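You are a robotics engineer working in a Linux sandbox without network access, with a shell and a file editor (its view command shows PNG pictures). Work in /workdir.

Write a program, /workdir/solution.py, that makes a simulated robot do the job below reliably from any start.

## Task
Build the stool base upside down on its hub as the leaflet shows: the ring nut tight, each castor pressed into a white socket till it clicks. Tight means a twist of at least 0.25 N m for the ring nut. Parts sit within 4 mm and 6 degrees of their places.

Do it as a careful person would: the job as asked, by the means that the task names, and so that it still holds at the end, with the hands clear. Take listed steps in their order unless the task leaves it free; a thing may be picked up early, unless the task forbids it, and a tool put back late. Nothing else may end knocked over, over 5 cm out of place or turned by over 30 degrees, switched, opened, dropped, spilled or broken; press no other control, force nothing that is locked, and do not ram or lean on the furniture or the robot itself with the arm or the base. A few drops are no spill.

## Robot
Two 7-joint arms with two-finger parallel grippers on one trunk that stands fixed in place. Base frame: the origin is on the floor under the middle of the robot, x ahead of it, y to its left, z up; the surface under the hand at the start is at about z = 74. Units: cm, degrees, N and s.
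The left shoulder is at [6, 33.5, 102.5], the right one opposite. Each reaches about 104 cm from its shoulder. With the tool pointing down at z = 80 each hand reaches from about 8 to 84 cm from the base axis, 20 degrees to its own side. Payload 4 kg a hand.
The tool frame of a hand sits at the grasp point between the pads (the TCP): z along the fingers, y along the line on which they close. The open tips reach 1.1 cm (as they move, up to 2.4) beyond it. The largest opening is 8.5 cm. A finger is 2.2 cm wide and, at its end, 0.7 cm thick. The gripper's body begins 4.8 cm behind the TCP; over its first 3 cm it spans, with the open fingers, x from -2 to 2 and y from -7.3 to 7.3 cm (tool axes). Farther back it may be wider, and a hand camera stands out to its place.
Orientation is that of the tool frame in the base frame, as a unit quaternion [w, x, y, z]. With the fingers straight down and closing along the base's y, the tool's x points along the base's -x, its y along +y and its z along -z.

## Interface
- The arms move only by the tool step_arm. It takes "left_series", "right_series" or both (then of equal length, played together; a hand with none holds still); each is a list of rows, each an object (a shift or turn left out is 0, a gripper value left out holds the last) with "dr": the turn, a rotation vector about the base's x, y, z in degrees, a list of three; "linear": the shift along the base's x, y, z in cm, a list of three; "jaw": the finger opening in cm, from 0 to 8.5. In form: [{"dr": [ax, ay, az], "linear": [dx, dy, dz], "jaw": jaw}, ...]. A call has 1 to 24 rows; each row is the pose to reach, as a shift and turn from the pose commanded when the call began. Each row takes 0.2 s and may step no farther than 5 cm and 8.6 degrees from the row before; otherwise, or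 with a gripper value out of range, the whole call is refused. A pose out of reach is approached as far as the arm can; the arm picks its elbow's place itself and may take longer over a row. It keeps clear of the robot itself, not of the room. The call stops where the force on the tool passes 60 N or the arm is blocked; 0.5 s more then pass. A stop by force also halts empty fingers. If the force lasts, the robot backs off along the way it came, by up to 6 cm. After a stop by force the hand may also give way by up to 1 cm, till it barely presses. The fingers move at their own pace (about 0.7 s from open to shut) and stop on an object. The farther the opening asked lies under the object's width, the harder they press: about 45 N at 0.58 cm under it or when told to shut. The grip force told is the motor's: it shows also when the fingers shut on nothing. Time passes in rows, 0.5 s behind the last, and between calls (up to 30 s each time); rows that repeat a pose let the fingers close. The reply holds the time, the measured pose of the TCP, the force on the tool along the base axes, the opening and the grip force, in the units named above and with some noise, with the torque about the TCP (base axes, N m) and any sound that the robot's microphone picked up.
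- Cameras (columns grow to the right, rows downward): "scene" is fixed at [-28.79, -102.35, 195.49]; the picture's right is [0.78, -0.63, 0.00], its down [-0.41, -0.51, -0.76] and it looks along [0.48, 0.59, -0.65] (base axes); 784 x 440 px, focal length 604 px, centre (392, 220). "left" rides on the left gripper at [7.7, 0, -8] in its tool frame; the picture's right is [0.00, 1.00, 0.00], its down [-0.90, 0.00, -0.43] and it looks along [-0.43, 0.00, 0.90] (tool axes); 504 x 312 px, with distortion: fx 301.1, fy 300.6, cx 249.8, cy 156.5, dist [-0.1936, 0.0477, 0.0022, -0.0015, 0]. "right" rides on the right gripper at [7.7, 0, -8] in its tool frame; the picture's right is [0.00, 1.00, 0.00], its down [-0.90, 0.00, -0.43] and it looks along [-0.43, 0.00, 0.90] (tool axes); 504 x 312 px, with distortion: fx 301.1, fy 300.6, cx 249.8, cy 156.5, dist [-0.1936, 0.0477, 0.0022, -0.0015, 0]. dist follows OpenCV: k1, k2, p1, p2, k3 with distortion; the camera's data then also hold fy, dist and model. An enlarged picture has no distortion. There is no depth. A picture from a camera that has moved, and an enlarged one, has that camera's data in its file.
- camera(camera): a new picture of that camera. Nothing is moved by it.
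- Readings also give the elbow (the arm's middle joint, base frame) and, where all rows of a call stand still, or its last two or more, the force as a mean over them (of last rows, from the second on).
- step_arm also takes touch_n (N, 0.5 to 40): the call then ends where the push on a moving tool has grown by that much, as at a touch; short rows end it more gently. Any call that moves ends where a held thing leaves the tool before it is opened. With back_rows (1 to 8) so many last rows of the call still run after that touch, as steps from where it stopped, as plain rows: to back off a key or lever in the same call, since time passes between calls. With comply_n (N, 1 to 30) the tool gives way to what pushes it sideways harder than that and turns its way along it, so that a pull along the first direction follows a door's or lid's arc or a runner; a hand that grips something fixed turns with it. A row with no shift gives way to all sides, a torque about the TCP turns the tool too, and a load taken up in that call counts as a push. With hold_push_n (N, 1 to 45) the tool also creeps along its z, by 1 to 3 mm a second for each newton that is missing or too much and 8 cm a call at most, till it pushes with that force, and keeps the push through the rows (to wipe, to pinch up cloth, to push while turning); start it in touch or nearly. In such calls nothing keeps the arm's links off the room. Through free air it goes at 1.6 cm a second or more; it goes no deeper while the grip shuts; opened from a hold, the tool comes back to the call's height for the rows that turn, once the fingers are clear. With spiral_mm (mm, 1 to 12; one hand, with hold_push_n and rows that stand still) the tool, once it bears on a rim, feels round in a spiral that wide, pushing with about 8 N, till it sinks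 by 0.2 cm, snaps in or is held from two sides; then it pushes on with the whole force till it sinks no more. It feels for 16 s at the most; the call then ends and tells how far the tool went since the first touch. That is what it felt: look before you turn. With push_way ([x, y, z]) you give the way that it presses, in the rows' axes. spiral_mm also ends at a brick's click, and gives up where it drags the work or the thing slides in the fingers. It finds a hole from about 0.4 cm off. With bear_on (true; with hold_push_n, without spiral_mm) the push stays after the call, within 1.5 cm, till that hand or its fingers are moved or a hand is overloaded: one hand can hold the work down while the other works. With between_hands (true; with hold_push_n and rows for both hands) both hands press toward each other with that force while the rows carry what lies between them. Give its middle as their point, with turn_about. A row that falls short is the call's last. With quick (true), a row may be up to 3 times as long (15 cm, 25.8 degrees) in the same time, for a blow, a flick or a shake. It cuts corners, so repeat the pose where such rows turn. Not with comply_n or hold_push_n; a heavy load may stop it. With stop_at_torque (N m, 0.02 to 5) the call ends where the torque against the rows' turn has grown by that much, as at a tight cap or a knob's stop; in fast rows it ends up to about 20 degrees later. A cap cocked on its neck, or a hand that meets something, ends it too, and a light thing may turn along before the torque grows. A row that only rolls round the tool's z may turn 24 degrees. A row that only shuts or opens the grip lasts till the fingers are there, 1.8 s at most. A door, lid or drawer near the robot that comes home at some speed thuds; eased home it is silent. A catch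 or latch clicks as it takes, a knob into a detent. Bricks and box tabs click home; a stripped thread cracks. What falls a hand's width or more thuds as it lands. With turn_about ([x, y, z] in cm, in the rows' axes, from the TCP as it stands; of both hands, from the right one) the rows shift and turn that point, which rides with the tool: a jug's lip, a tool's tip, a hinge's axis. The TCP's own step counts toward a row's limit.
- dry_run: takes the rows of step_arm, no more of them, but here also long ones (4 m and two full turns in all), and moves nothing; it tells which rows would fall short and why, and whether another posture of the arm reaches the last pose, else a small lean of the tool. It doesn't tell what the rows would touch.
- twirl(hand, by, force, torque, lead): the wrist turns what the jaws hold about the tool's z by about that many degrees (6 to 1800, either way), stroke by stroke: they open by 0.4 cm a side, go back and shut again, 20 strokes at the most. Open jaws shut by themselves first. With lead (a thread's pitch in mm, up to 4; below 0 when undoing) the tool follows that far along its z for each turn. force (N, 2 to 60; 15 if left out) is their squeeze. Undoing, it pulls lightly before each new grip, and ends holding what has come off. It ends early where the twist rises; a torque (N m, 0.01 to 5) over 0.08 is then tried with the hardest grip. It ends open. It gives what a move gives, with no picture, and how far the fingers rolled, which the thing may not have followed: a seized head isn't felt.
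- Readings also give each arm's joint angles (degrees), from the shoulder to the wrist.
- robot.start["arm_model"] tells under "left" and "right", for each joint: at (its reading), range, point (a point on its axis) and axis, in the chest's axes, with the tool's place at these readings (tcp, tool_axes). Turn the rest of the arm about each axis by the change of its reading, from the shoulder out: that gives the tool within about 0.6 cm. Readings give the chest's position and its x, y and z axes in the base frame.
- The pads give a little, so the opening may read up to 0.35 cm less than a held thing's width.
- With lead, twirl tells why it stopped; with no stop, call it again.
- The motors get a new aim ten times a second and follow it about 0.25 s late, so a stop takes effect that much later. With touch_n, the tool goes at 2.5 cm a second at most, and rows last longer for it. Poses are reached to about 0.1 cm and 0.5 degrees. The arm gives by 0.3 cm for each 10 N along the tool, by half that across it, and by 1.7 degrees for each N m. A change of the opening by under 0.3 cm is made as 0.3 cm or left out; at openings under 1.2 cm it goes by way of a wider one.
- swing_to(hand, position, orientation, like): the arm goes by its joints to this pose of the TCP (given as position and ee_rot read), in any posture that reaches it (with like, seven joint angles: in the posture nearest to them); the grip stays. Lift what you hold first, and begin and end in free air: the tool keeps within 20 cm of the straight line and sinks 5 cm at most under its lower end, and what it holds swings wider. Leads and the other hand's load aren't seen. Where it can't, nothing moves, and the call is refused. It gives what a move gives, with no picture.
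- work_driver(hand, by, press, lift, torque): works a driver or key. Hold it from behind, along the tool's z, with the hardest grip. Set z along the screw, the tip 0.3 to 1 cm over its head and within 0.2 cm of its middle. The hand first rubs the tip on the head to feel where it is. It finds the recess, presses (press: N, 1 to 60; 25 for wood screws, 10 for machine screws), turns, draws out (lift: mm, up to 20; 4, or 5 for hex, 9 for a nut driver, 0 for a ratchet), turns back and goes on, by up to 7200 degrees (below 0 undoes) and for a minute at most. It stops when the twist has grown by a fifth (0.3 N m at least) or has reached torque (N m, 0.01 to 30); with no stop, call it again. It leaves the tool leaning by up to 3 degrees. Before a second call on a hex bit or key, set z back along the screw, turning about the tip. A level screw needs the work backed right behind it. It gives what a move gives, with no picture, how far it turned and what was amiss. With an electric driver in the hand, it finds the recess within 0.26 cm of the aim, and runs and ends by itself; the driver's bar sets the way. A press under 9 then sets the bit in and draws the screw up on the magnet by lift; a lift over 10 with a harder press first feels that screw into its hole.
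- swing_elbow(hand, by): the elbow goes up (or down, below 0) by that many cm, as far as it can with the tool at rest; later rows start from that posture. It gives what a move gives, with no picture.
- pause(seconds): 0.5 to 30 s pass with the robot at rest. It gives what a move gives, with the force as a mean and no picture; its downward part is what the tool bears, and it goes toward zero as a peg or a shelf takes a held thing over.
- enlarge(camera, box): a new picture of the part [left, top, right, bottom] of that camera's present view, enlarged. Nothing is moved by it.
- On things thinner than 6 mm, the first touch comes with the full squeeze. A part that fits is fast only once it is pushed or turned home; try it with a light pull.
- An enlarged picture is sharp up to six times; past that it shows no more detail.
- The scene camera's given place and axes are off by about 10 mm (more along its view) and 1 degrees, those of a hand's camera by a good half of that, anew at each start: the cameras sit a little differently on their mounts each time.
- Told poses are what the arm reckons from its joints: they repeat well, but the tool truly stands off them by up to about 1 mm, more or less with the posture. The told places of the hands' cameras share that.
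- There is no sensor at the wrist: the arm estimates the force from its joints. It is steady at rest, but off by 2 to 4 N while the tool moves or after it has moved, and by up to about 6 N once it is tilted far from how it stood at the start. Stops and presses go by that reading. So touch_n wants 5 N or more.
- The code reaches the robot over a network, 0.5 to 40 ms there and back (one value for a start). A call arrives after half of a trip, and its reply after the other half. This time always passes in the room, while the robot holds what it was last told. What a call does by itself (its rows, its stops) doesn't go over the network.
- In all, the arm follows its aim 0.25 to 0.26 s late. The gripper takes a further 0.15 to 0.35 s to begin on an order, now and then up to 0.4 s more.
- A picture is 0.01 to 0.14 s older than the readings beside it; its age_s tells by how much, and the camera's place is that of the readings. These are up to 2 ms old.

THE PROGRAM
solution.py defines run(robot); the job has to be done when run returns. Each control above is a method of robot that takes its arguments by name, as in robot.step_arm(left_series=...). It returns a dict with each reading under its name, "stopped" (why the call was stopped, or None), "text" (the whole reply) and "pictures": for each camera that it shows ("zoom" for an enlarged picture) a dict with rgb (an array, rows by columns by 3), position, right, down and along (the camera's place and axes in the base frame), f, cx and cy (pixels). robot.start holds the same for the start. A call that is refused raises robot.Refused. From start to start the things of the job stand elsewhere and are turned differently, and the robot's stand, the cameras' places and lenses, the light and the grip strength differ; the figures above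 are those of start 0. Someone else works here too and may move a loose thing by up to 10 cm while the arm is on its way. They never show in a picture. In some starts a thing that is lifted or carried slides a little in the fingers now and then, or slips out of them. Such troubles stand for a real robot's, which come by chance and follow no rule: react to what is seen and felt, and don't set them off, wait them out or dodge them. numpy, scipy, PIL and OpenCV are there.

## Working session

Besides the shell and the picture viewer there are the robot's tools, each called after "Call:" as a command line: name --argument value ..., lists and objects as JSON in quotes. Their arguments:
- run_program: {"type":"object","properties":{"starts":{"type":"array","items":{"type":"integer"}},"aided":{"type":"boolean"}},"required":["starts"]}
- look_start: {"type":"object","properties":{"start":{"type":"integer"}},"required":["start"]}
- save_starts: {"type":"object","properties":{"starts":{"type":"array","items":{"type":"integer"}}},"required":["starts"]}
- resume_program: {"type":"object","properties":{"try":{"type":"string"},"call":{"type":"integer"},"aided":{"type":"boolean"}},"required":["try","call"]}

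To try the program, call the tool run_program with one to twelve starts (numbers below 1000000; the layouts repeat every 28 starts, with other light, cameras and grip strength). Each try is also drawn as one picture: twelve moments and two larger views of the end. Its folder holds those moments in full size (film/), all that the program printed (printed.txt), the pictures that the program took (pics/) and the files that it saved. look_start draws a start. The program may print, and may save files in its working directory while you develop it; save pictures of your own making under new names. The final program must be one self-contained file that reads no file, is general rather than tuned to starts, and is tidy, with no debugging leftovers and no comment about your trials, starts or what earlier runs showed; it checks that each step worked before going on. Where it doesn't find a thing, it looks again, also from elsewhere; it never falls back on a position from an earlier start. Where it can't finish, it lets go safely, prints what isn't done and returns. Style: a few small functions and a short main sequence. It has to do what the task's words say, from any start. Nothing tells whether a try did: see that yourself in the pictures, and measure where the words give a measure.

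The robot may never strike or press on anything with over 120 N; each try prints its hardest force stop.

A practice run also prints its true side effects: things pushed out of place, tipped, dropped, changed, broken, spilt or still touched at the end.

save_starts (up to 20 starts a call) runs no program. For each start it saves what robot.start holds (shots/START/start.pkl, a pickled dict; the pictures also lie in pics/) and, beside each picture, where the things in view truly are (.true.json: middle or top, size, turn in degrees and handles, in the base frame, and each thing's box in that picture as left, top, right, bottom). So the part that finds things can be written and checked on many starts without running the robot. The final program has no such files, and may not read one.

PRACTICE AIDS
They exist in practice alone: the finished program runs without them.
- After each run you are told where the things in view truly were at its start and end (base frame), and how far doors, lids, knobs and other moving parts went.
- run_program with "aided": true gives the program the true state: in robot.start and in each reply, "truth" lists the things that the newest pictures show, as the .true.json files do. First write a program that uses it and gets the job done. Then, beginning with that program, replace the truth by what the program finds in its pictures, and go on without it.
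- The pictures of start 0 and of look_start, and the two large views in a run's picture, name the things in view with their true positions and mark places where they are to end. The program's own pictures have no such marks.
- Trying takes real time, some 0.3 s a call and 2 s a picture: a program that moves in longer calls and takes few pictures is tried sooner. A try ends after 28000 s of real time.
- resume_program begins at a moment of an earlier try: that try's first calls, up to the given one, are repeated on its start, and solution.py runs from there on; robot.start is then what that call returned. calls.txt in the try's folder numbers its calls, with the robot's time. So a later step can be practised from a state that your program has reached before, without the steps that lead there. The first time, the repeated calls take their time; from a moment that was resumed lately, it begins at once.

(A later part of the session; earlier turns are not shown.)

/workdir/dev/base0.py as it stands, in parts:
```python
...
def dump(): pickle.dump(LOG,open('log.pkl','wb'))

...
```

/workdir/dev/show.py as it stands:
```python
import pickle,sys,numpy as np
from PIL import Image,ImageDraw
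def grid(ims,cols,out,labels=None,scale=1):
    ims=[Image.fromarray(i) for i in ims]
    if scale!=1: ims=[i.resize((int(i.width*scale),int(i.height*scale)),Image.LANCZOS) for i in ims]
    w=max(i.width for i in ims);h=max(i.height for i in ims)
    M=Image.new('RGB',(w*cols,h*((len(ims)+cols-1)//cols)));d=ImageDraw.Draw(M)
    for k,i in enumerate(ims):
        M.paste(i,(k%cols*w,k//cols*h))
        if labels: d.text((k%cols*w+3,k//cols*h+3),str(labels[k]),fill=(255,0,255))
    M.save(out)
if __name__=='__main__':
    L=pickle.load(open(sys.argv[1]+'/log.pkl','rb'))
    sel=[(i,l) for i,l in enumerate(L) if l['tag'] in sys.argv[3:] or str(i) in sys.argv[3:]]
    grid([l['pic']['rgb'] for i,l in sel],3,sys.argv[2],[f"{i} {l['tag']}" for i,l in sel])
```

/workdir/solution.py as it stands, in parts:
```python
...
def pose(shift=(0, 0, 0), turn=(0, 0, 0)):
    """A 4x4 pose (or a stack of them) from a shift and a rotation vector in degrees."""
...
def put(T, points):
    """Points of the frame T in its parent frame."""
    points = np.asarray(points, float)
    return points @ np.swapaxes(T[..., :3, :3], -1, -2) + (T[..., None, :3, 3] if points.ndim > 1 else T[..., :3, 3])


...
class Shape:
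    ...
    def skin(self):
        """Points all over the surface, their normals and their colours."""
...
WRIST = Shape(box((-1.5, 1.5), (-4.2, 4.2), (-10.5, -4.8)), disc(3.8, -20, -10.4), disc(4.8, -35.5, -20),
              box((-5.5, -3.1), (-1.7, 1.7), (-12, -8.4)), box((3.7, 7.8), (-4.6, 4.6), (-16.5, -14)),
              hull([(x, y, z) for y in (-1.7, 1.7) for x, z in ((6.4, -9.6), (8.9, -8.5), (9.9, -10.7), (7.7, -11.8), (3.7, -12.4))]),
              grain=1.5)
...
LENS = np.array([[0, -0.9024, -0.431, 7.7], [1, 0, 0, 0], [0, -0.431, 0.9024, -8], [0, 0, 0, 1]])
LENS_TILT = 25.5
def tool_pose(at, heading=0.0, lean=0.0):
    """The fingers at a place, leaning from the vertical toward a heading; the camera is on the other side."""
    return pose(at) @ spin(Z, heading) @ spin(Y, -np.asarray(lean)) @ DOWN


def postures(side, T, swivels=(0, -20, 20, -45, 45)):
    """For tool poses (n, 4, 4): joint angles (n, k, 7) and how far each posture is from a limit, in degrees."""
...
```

View /workdir/start0/pics/000_scene.png

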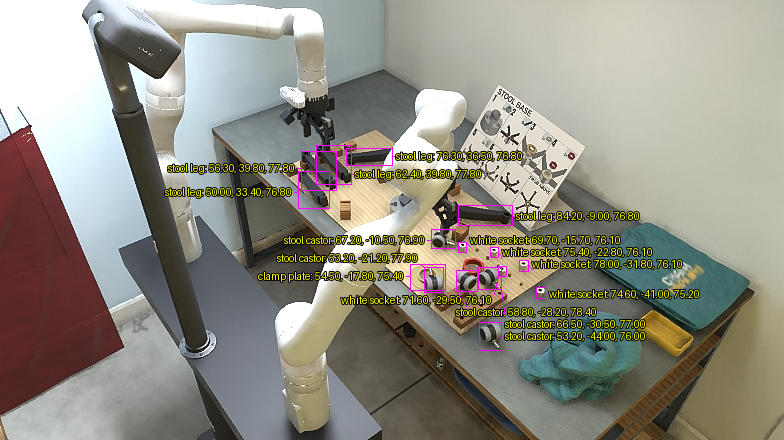

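```bash
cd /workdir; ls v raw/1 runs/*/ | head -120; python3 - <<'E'
import pickle
s=pickle.load(open('shots/1/start.pkl','rb'))
print(s.keys()); print(s['arm_model']['left']); print(s['text'][:1500])
import json,glob
print(open(glob.glob('shots/1/pics/*scene.true.json')[0]).read()[:1500])
E
```

```text
raw/1:
left.png
right.png
scene.png

runs/002_start0/:
calls.txt
film
film.png
pics
printed.txt
solution.py

runs/004_start1/:
calls.txt
film
film.png
log.pkl
pics
printed.txt
solution.py

runs/005_start1/:
calls.txt
film
film.png
log.pkl
pics
printed.txt
solution.py

runs/006_start1/:
calls.txt
film
film.png
log.pkl
pics
printed.txt
solution.py

runs/007_start1/:
calls.txt
film
film.png
log.pkl
pics
printed.txt
solution.py

runs/008_start15/:
calls.txt
film
film.png
pics
printed.txt
solution.py

v:
a.png
b.png
c.png
dict_keys(['stopped', 'text', 'time_s', 'left_position', 'left_ee_rot', 'left_force', 'left_moment', 'left_finger_gap', 'left_gripper_force', 'left_joint angles', 'left_elbow', 'right_position', 'right_ee_rot', 'right_force', 'right_moment', 'right_finger_gap', 'right_gripper_force', 'right_joint angles', 'right_elbow', 'chest position', 'chest axes', 'pictures', 'arm_model'])
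{'at': [10.89, 19.44, -26.78, 74.55, 8.58, 87.97, 143.39], 'range': [[-175.0, 175.0], [-126.0, 126.0], [-175.0, 175.0], [2.0, 145.0], [-175.0, 175.0], [-117.0, 117.0], [-175.0, 175.0]], 'point': [[6.0, 33.0, -12.84], [6.1, 33.53, 0.0], [13.1, 32.83, 19.84], [19.6, 31.0, 39.77], [35.94, 18.06, 39.14], [44.42, 11.73, 38.76], [44.41, 11.7, 22.02]], 'axis': [[0.0, 0.0, -1.0], [0.1889, 0.982, 0.0], [0.3268, -0.0629, 0.943], [0.5859, 0.7964, -0.15], [0.8018, -0.5965, -0.0351], [0.5969, 0.8023, -0.0009], [-0.0003, -0.0009, -1.0]], 'slides': [False, False, False, False, False, False, False], 'tcp': [44.4, 11.68, 7.81], 'tool_axes': [[-1.0, 0.0006, 0.0003], [0.0006, 1.0, -0.0009], [-0.0003, -0.0009, -1.0]]}
time_s: 0.0
left_position: [44.39, 11.69, 110.29]
left_ee_rot: [0.0, 0.0, 1.0, -0.001]
left_force: [0.0, 0.0, 0.0]
left_moment: [0.0, 0.0, 0.0]
left_finger_gap: 8.51
left_gripper_force: 0.1
left_joint angles: [10.9, 19.4, -26.8, 74.5, 8.6, 88.0, 143.4]
left_elbow: [19.58, 30.99, 142.3]
right_position: [42.1, -18.51, 109.35]
right_ee_rot: [0.001, -0.001, 1.0, 0.001]
right_force: [0.0, 0.0, 0.0]
right_moment: [0.0, 0.0, 0.0]
right_finger_gap: 8.51
right_gripper_force: 0.0
right_joint angles: [-17.9, 17.0, -53.6, 84.9, 13.6, 84.9, 144.4]
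right_elbow: [16.99, -37.38, 142.91]
chest position: [-0.0, 0.01, 102.48]
chest axes: [[1.0, 0.0004, 0.0], [-0.0004, 1.0, 0.0], [0.0, 0.0, 1.0]]
{"time_s": 0.0, "things": [{"name": "stool leg", "centre": [50.2, 44.8, 77.8], "size": [17.5, 3.0, 5.8], "yaw": 90.0, "tilt": 0, "foot_top_z": [74.9, 80.7], "box": [328, 91, 347, 133]}, {"name": "white socket", "centre": [78.6, -13.6, 76.1], "size": [2.3, 2.2, 2.4], "yaw": -70.0, "tilt": 0, "foot_top_z": [74.9, 77.3], "box": [482, 255, 491, 265]}, {"name": "stool leg", "centre": [56.3, 44.8, 77.8], "size": [17.5, 3.0, 5.8], "yaw": 90.0, "tilt": 0, "foot_top_z": [74.9, 80.7], "box": [347, 87, 366, 139]}, {"name": "white socket", "centre": [71.6, -15.7, 76.1], "size": [2.3, 2.2, 2.4], "yaw": 69.0, "tilt": 0, "foot_top_z": [74.9, 77.3], "box": [459, 268, 468, 278]}, {"name": "stool leg", "centre": [62.4, 44.8, 77.8], "size": [17.5, 3.0, 5.8], "yaw": 90.0, "tilt": 0, "foot_top_z": [74.9, 80.7], "box": [365, 84, 385, 136]}, {"name": "white socket", "centre": [83.1, -13.5, 76.1], "size": [2.3, 2.2, 2.4], "yaw": -175.0, "tilt": 0, "foot_top_z": [74.9, 77.3], "box": [497, 251, 507, 261]}, {"name": "stool leg", "centre": [84.5, 25.9, 76.8], "size": [17.5, 3.0, 5.8], "yaw": -90.0, "tilt": 11, "foot_top_z": [72.3, 81.4], "box": [445, 117, 473, 167]}, {"name": "white socket", "centre": [77.7, -37.4, 75.2], "size": [2.3, 2.2, 2.4], "yaw": 62.0, "tilt": 0, "foot_top_z": [74.0, 76.4], "box": [513, 347, 523, 357]}, {"name": "stool leg", "centre": [78.1, 47.1, 76.8], "size": [17.5, 3.0, 5.8], "yaw": 30.0, "tilt": 11, "foot_top_z": [72.3, 81.4], "box": [397, 81, 440, 116]}, {"name": "white soc
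```

```bash
cd /workdir; cat > dev/e5.py <<'E'
import pickle,time
LOG=[]
def rd(r,n):
    T=np.eye(4);q=r[n+'_ee_rot'];T[:3,:3]=Rotation.from_quat([*q[1:],q[0]]).as_matrix();T[:3,3]=r[n+'_position'];return T
def run(robot):
    t0=time.time();tm={'swing':[],'pic':[]}
    def swing(n,T):
        q,s=postures(1 if n=='left' else -1,T[None]);i=(np.minimum(s[0],15)-np.tile([0,2,2,5,5],2)).argmax();x=Rotation.from_matrix(T[:3,:3]).as_quat()
        t=time.time()
        try: r=robot.swing_to(hand=n,position=list(T[:3,3]),orientation=[x[3],*x[:3]],like=list(q[0,i]))
        except robot.Refused as e: print('refused',n,T[:3,3],s.max(),q[0,i].round(),e);return None
        tm['swing'].append(time.time()-t)
        if abs(q[0,i]-r[n+'_joint angles']).max()>15: print(n,q[0,i].round(),r[n+'_joint angles'])
        return r
    def viewpose(n,pt,d,head,el):
        h,e=[a.ravel() for a in np.meshgrid(head+np.arange(-90,91,10),el+np.arange(-20,21,5))]
        T=tool_pose((0,0,0),h,e-LENS_TILT);C=T@LENS;T=pose(np.array(pt)-d*C[:,:3,2]-C[:,:3,3])@T
        s=postures(1 if n=='left' else -1,T)[1].max(1);cost=abs(h-head)*.3+abs(e-el)+1000*(s<6)+1000*(put(T,WRIST.skin[0])[...,0].max(1)>88)
        i=cost.argmin()
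        if cost[i]>0: print('view',n,head,el,'->',h[i],e[i],cost[i])
        return T[i]
    def shot(n,r,tag,boxes):
        if r is None: return
        pics=[]
        for b in boxes:
            t=time.time();e=robot.enlarge(camera=n,box=b);tm['pic'].append(time.time()-t);p=dict(e['pictures']['zoom']);p['rgb']=cv2.imencode('.png',p['rgb'])[1];pics.append(p)
        LOG.append(dict(tag=tag,hand=n,T=rd(r,n),gap=r[n+'_finger_gap'],pics=pics))
    TILES=[[0,0,262,162],[242,0,504,162],[0,150,262,312],[242,150,504,312]]
    tr=robot.start['truth'];ys=[t['centre'][1] for t in tr if t['name']=='stool leg' and t['tilt']==0 and t['yaw']==90];y0=np.median(ys)-32.8
    hub=np.array([67.5,y0,79.])
    for n,s in(('left',1),('right',-1)):
        r=swing(n,tool_pose((42,s*24,112),-s*25,10));shot(n,r,'find',TILES)
    for n,o,s in(('right','left',-1),('left','right',1)):
        swing(o,tool_pose((36,-s*50,112),0,10))
        for head,el,d in((-s*25,42,27),(-s*100,22,30),(-s*200,8,27)):
            r=swing(n,viewpose(n,hub,d,head,el));shot(n,r,'hub',[[126,78,378,234]])
        for dy in (17,43):
            c=hub+[-2,s*dy,-3]
            for dx,head,el,d in((-5,180,5,38),(0,s*80,32,40),(-3,-s*25,32,40)):
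                r=swing(n,viewpose(n,c+[dx,0,0],d,head,el));shot(n,r,'survey',TILES)
    pickle.dump((LOG,tr),open('log.pkl','wb'))
    print(time.time()-t0,{k:(len(v),np.mean(v)) for k,v in tm.items()})
E
cat src/*.py dev/e5.py > solution.py
```

```text
(no output)
```

Call:
run_program --starts '[15,0]' --aided true

```text
start 15: the program ran to its end; ended at 168 s after 84 calls; force stops 0; side effects: none; picture: runs/009_start15/film.png
truly, at the start (base frame, cm): stool leg middle [46.6, 23.7, 76.5], turned 118.0 degrees; white socket middle [67.0, -38.3, 76.1], turned -118.0 degrees; stool leg middle [56.3, 24.8, 77.8], turned 90.0 degrees; white socket middle [65.4, -44.6, 76.1], turned -155.0 degrees; stool leg middle [62.4, 24.8, 77.8], turned 90.0 degrees; white socket middle [77.8, -43.0, 76.1], turned -30.0 degrees; stool leg middle [68.5, 24.8, 77.8], turned 90.0 degrees; white socket middle [56.1, -23.0, 76.1], turned -137.0 degrees; stool leg middle [84.7, 14.2, 76.8], turned 58.0 degrees; white socket middle [52.6, -57.2, 75.2], turned -84.0 degrees; clamp plate middle [54.5, -32.8, 75.4], turned -90.0 degrees; stool castor middle [78.5, -54.8, 76.2], turned -96.0 degrees; stool castor middle [55.3, -46.9, 77.0], turned 81.0 degrees; stool castor middle [58.7, -55.2, 76.0], turned -165.0 degrees; stool castor middle [58.8, -43.2, 78.4], turned 0.0 degrees; stool castor middle [45.2, -22.5, 76.1], turned -129.0 degrees
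truly, at the end (base frame, cm): stool leg middle [46.6, 23.7, 76.5], turned 118.0 degrees; white socket middle [67.0, -38.3, 76.1], turned -118.0 degrees; stool leg middle [56.3, 24.8, 77.8], turned 90.0 degrees; white socket middle [65.4, -44.6, 76.1], turned -155.0 degrees; stool leg middle [62.4, 24.8, 77.8], turned 90.0 degrees; white socket middle [77.8, -43.0, 76.1], turned -30.0 degrees; stool leg middle [68.5, 24.8, 77.8], turned 90.0 degrees; white socket middle [56.1, -23.0, 76.1], turned -137.0 degrees; stool leg middle [84.7, 14.2, 76.8], turned 58.0 degrees; white socket middle [52.6, -57.2, 75.2], turned -84.0 degrees; clamp plate middle [54.5, -32.8, 75.4], turned -90.0 degrees; stool castor middle [78.5, -54.8, 76.2], turned -96.0 degrees; stool castor middle [55.3, -46.9, 77.0], turned 81.0 degrees; stool castor middle [58.7, -55.2, 76.0], turned -165.0 degrees; stool castor middle [58.8, -43.2, 78.4], turned 0.0 degrees; stool castor middle [45.2, -22.5, 76.1], turned -129.0 degrees
view left -100 22 -> -80 32 16.0
view left 80 32 -> 60 32 6.0
100.42914581298828 {'swing': (22, np.float64(3.851765047420155)), 'pic': (62, np.float64(0.2450313029750701))}

start 0: the program ran to its end; ended at 184 s after 84 calls; force stops 0; side effects: none; picture: runs/009_start0/film.png
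truly, at the start (base frame, cm): stool leg middle [50.0, 33.4, 76.8], turned 82.0 degrees; white socket middle [69.7, -15.7, 76.1], turned -155.0 degrees; stool leg middle [56.3, 39.8, 77.8], turned 90.0 degrees; white socket middle [75.4, -22.8, 76.1], turned 99.0 degrees; stool leg middle [62.4, 39.8, 77.8], turned 90.0 degrees; white socket middle [71.6, -29.5, 76.1], turned 0.0 degrees; stool leg middle [76.3, 36.5, 76.8], turned 156.0 degrees; white socket middle [74.6, -41.0, 75.2], turned 146.0 degrees; stool leg middle [84.2, -9.0, 76.8], turned -50.0 degrees; white socket middle [78.0, -31.8, 76.1], turned 65.0 degrees; clamp plate middle [54.5, -17.8, 75.4], turned -90.0 degrees; stool castor middle [53.2, -44.0, 76.0], turned 79.0 degrees; stool castor middle [53.2, -21.2, 77.9], turned -116.0 degrees; stool castor middle [67.2, -10.5, 76.9], turned 118.0 degrees; stool castor middle [58.8, -28.2, 78.4], turned 0.0 degrees; stool castor middle [66.5, -30.5, 77.0], turned 87.0 degrees
truly, at the end (base frame, cm): stool leg middle [50.0, 33.4, 76.8], turned 82.0 degrees; white socket middle [69.7, -15.7, 76.1], turned -155.0 degrees; stool leg middle [56.3, 39.8, 77.8], turned 90.0 degrees; white socket middle [75.4, -22.8, 76.1], turned 99.0 degrees; stool leg middle [62.4, 39.8, 77.8], turned 90.0 degrees; white socket middle [71.6, -29.5, 76.1], turned 0.0 degrees; stool leg middle [76.3, 36.5, 76.8], turned 156.0 degrees; white socket middle [74.6, -41.0, 75.2], turned 146.0 degrees; stool leg middle [84.2, -9.0, 76.8], turned -50.0 degrees; white socket middle [78.0, -31.8, 76.1], turned 65.0 degrees; clamp plate middle [54.5, -17.8, 75.4], turned -90.0 degrees; stool castor middle [53.2, -44.0, 76.0], turned 79.0 degrees; stool castor middle [53.2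, -21.2, 77.9], turned -116.0 degrees; stool castor middle [67.2, -10.5, 76.9], turned 118.0 degrees; stool castor middle [58.8, -28.2, 78.4], turned 0.0 degrees; stool castor middle [66.5, -30.5, 77.0], turned 87.0 degrees
view right 100 22 -> 80 32 16.0
view right -80 32 -> -60 32 6.0
108.79406237602234 {'swing': (22, np.float64(4.210238239981911)), 'pic': (62, np.float64(0.2526696612758021))}
```

```bash
cd /workdir/dev; cat > look5.py <<'E'
import pickle,sys,cv2,numpy as np
from show import grid
np.set_printoptions(precision=3,suppress=True,linewidth=170)
L,tr=pickle.load(open(sys.argv[1]+'/log.pkl','rb'))
def mosaic(pics):
    f=min(p['f'] for p in pics);lo=np.min([(np.array([0,0])-[p['cx'],p['cy']])*f/p['f'] for p in pics],0);hi=np.max([(np.array(p['rgb'].shape[1::-1])-[p['cx'],p['cy']])*f/p['f'] for p in pics],0)
    out=np.zeros((*np.ceil(hi-lo).astype(int)[::-1],3),np.uint8)
    for p in pics:
        s=f/p['f'];M=np.array([[s,0,-p['cx']*s-lo[0]],[0,s,-p['cy']*s-lo[1]]])
        cv2.warpAffine(p['rgb'],M,out.shape[1::-1],out,cv2.INTER_LINEAR,cv2.BORDER_TRANSPARENT)
    return out
for l in L:
    for p in l['pics']: p['rgb']=cv2.imdecode(p['rgb'],1)
for p in L[0]['pics']+L[2]['pics']: print({k:(v.shape if k=='rgb' else v) for k,v in p.items()})
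sel=[int(a) for a in sys.argv[3:]]
grid([mosaic(L[i]['pics']) for i in sel],2,sys.argv[2],[f"{i} {L[i]['tag']}" for i in sel],.8)
E
python3 look5.py ../runs/009_start15 ../v/a.png 5 6 7 8 9 10
```

```text
{'position': array([ 33.93,  27.72, 118.56]), 'right': array([0.423, 0.906, 0.001]), 'down': array([ 0.739, -0.346,  0.579]), 'along': array([ 0.525, -0.244, -0.816]), 'f': 476.4, 'cx': 481.5, 'cy': 303.6, 'age_s': 0.04, 'rgb': (313, 504, 3)}
{'position': array([ 33.93,  27.72, 118.56]), 'right': array([0.423, 0.906, 0.001]), 'down': array([ 0.739, -0.346,  0.579]), 'along': array([ 0.525, -0.244, -0.816]), 'f': 469.8, 'cx': 13.0, 'cy': 303.6, 'age_s': 0.027, 'rgb': (313, 504, 3)}
{'position': array([ 33.93,  27.72, 118.57]), 'right': array([0.423, 0.906, 0.001]), 'down': array([ 0.739, -0.346,  0.579]), 'along': array([ 0.525, -0.244, -0.816]), 'f': 482.8, 'cx': 482.4, 'cy': 13.1, 'age_s': 0.047, 'rgb': (313, 504, 3)}
{'position': array([ 33.93,  27.72, 118.57]), 'right': array([0.423, 0.906, 0.001]), 'down': array([ 0.739, -0.346,  0.579]), 'along': array([ 0.525, -0.244, -0.816]), 'f': 475.2, 'cx': 12.6, 'cy': 13.6, 'age_s': 0.034, 'rgb': (313, 504, 3)}
{'position': array([ 51.22, -15.75,  98.99]), 'right': array([-0.424,  0.906, -0.001]), 'down': array([0.672, 0.315, 0.67 ]), 'along': array([ 0.608,  0.284, -0.742]), 'f': 571.4, 'cx': 246.6, 'cy': 157.8, 'age_s': 0.045, 'rgb': (313, 504, 3)}
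```

View /workdir/v/a.png

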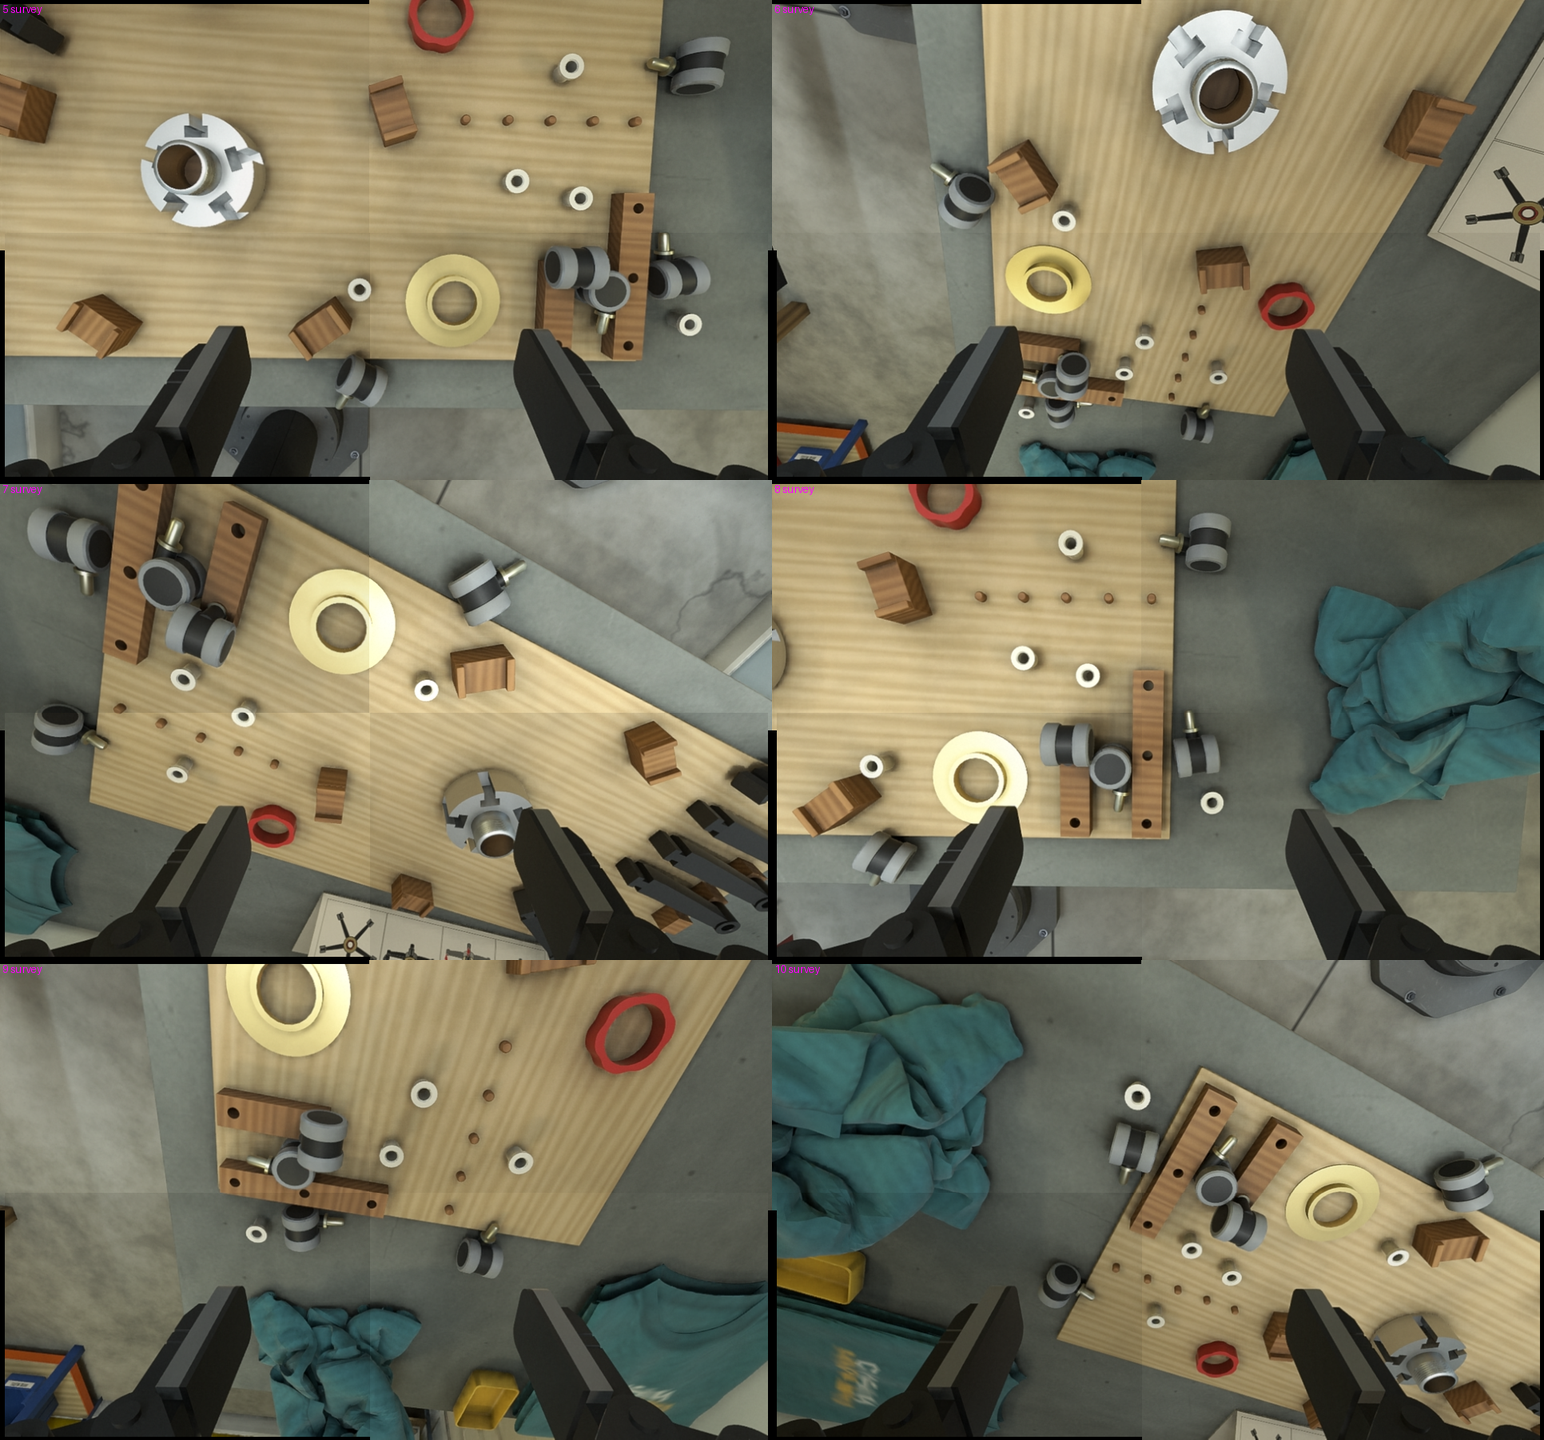

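```bash
cd /workdir/dev; python3 look5.py ../runs/009_start0 ../v/a.png 0 1 14 17 18 19 >/dev/null
```

```text
(no output)
```

View /workdir/v/a.png

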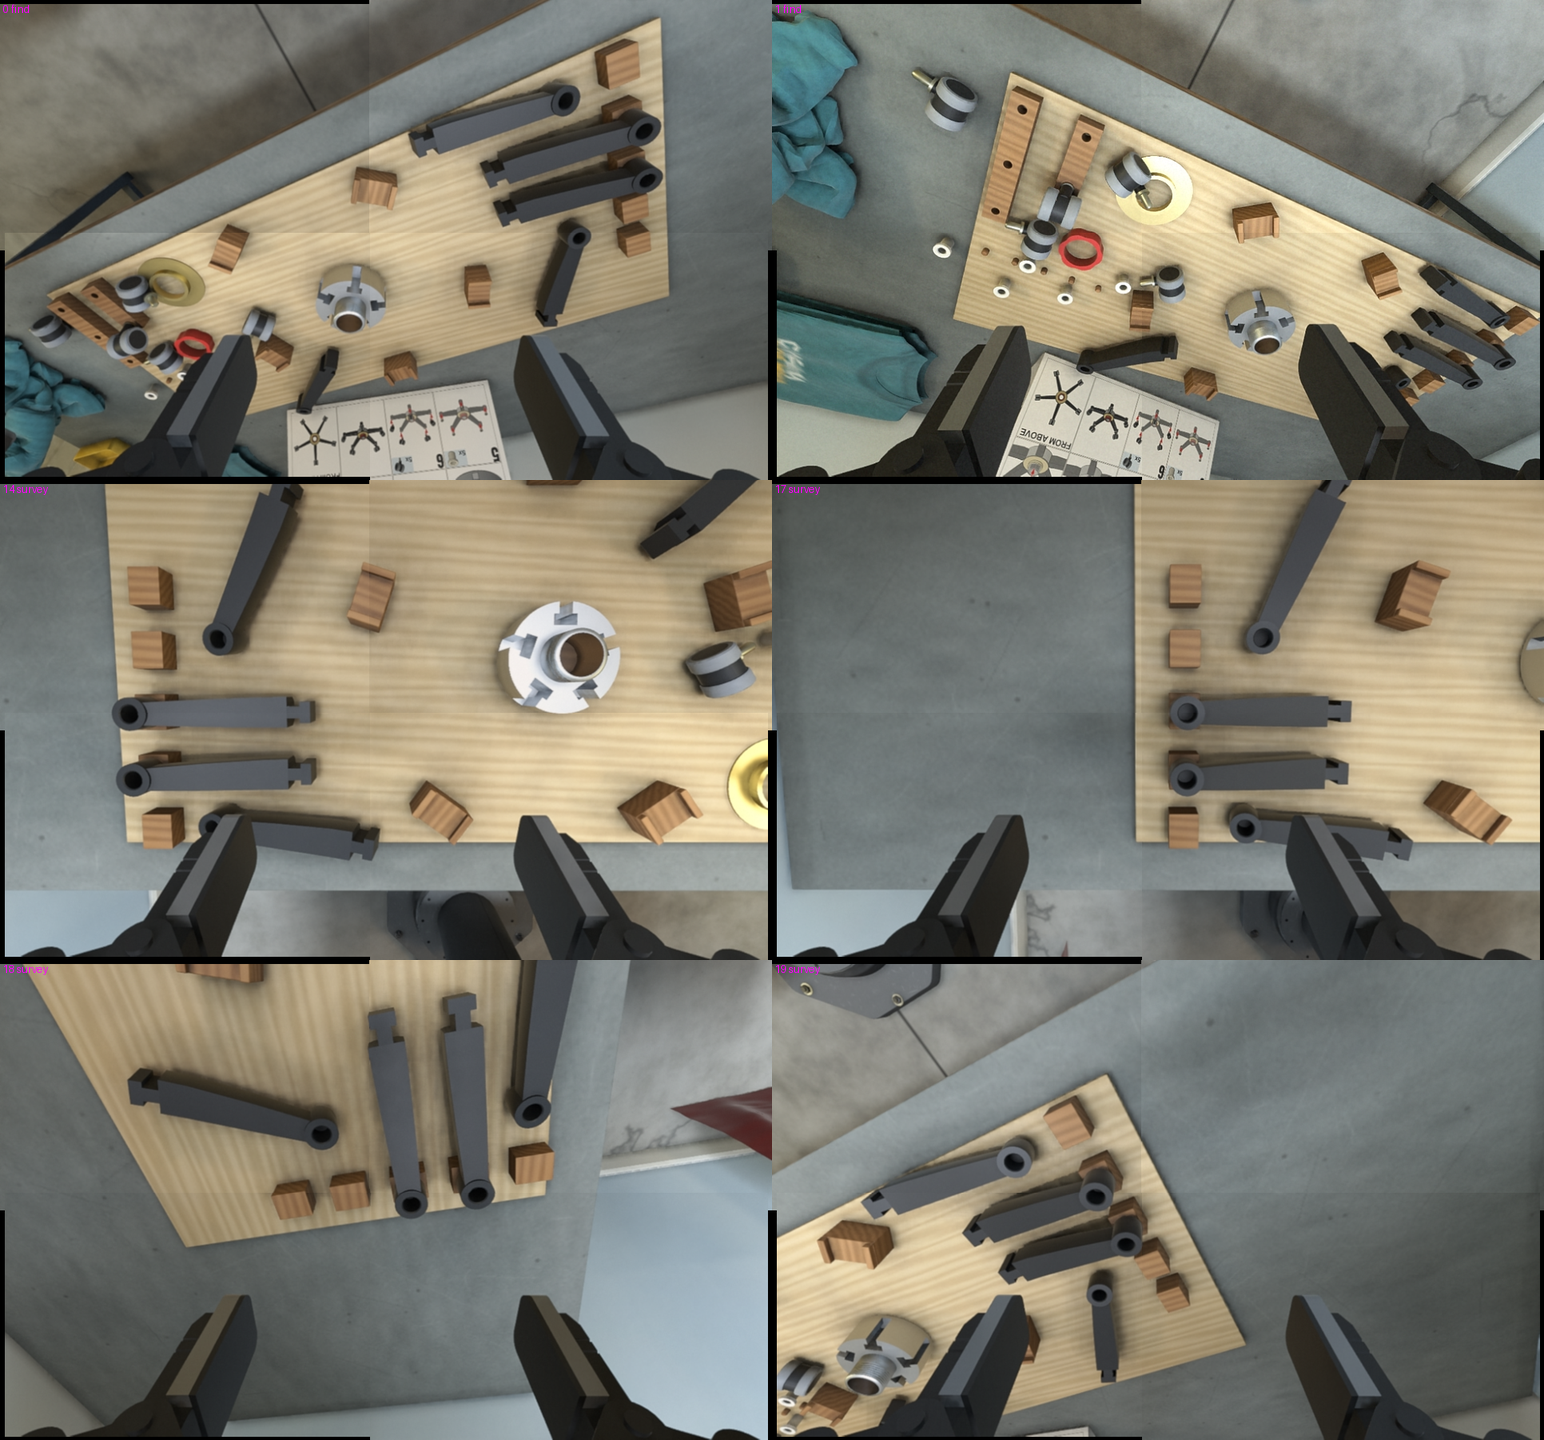

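```bash
cd /workdir; python3 - <<'E'
s=open('dev/e5.py').read()
a=s.index("        for dy in (17,43):");b=s.index("    pickle.dump")
s=s[:a]+"""        for dx,dy,head,el,d in((-4,17,180,5,40),(-4,42,180,5,40),(-2,36,s*70,30,42),(-5,32,-s*25,30,42)):
            r=swing(n,viewpose(n,hub+[dx,s*dy,-3],d,head,el));shot(n,r,'survey',TILES)
"""+s[b:]
s=s.replace("        if cost[i]>0: print('view',n,head,el,'->',h[i],e[i],cost[i])\n","").replace("    print(time.time()-t0,{k:(len(v),np.mean(v)) for k,v in tm.items()})\n","    print(round(time.time()-t0))\n")
open('dev/e5.py','w').write(s)
E
cat src/*.py dev/e5.py > solution.py
```

```text
(no output)
```

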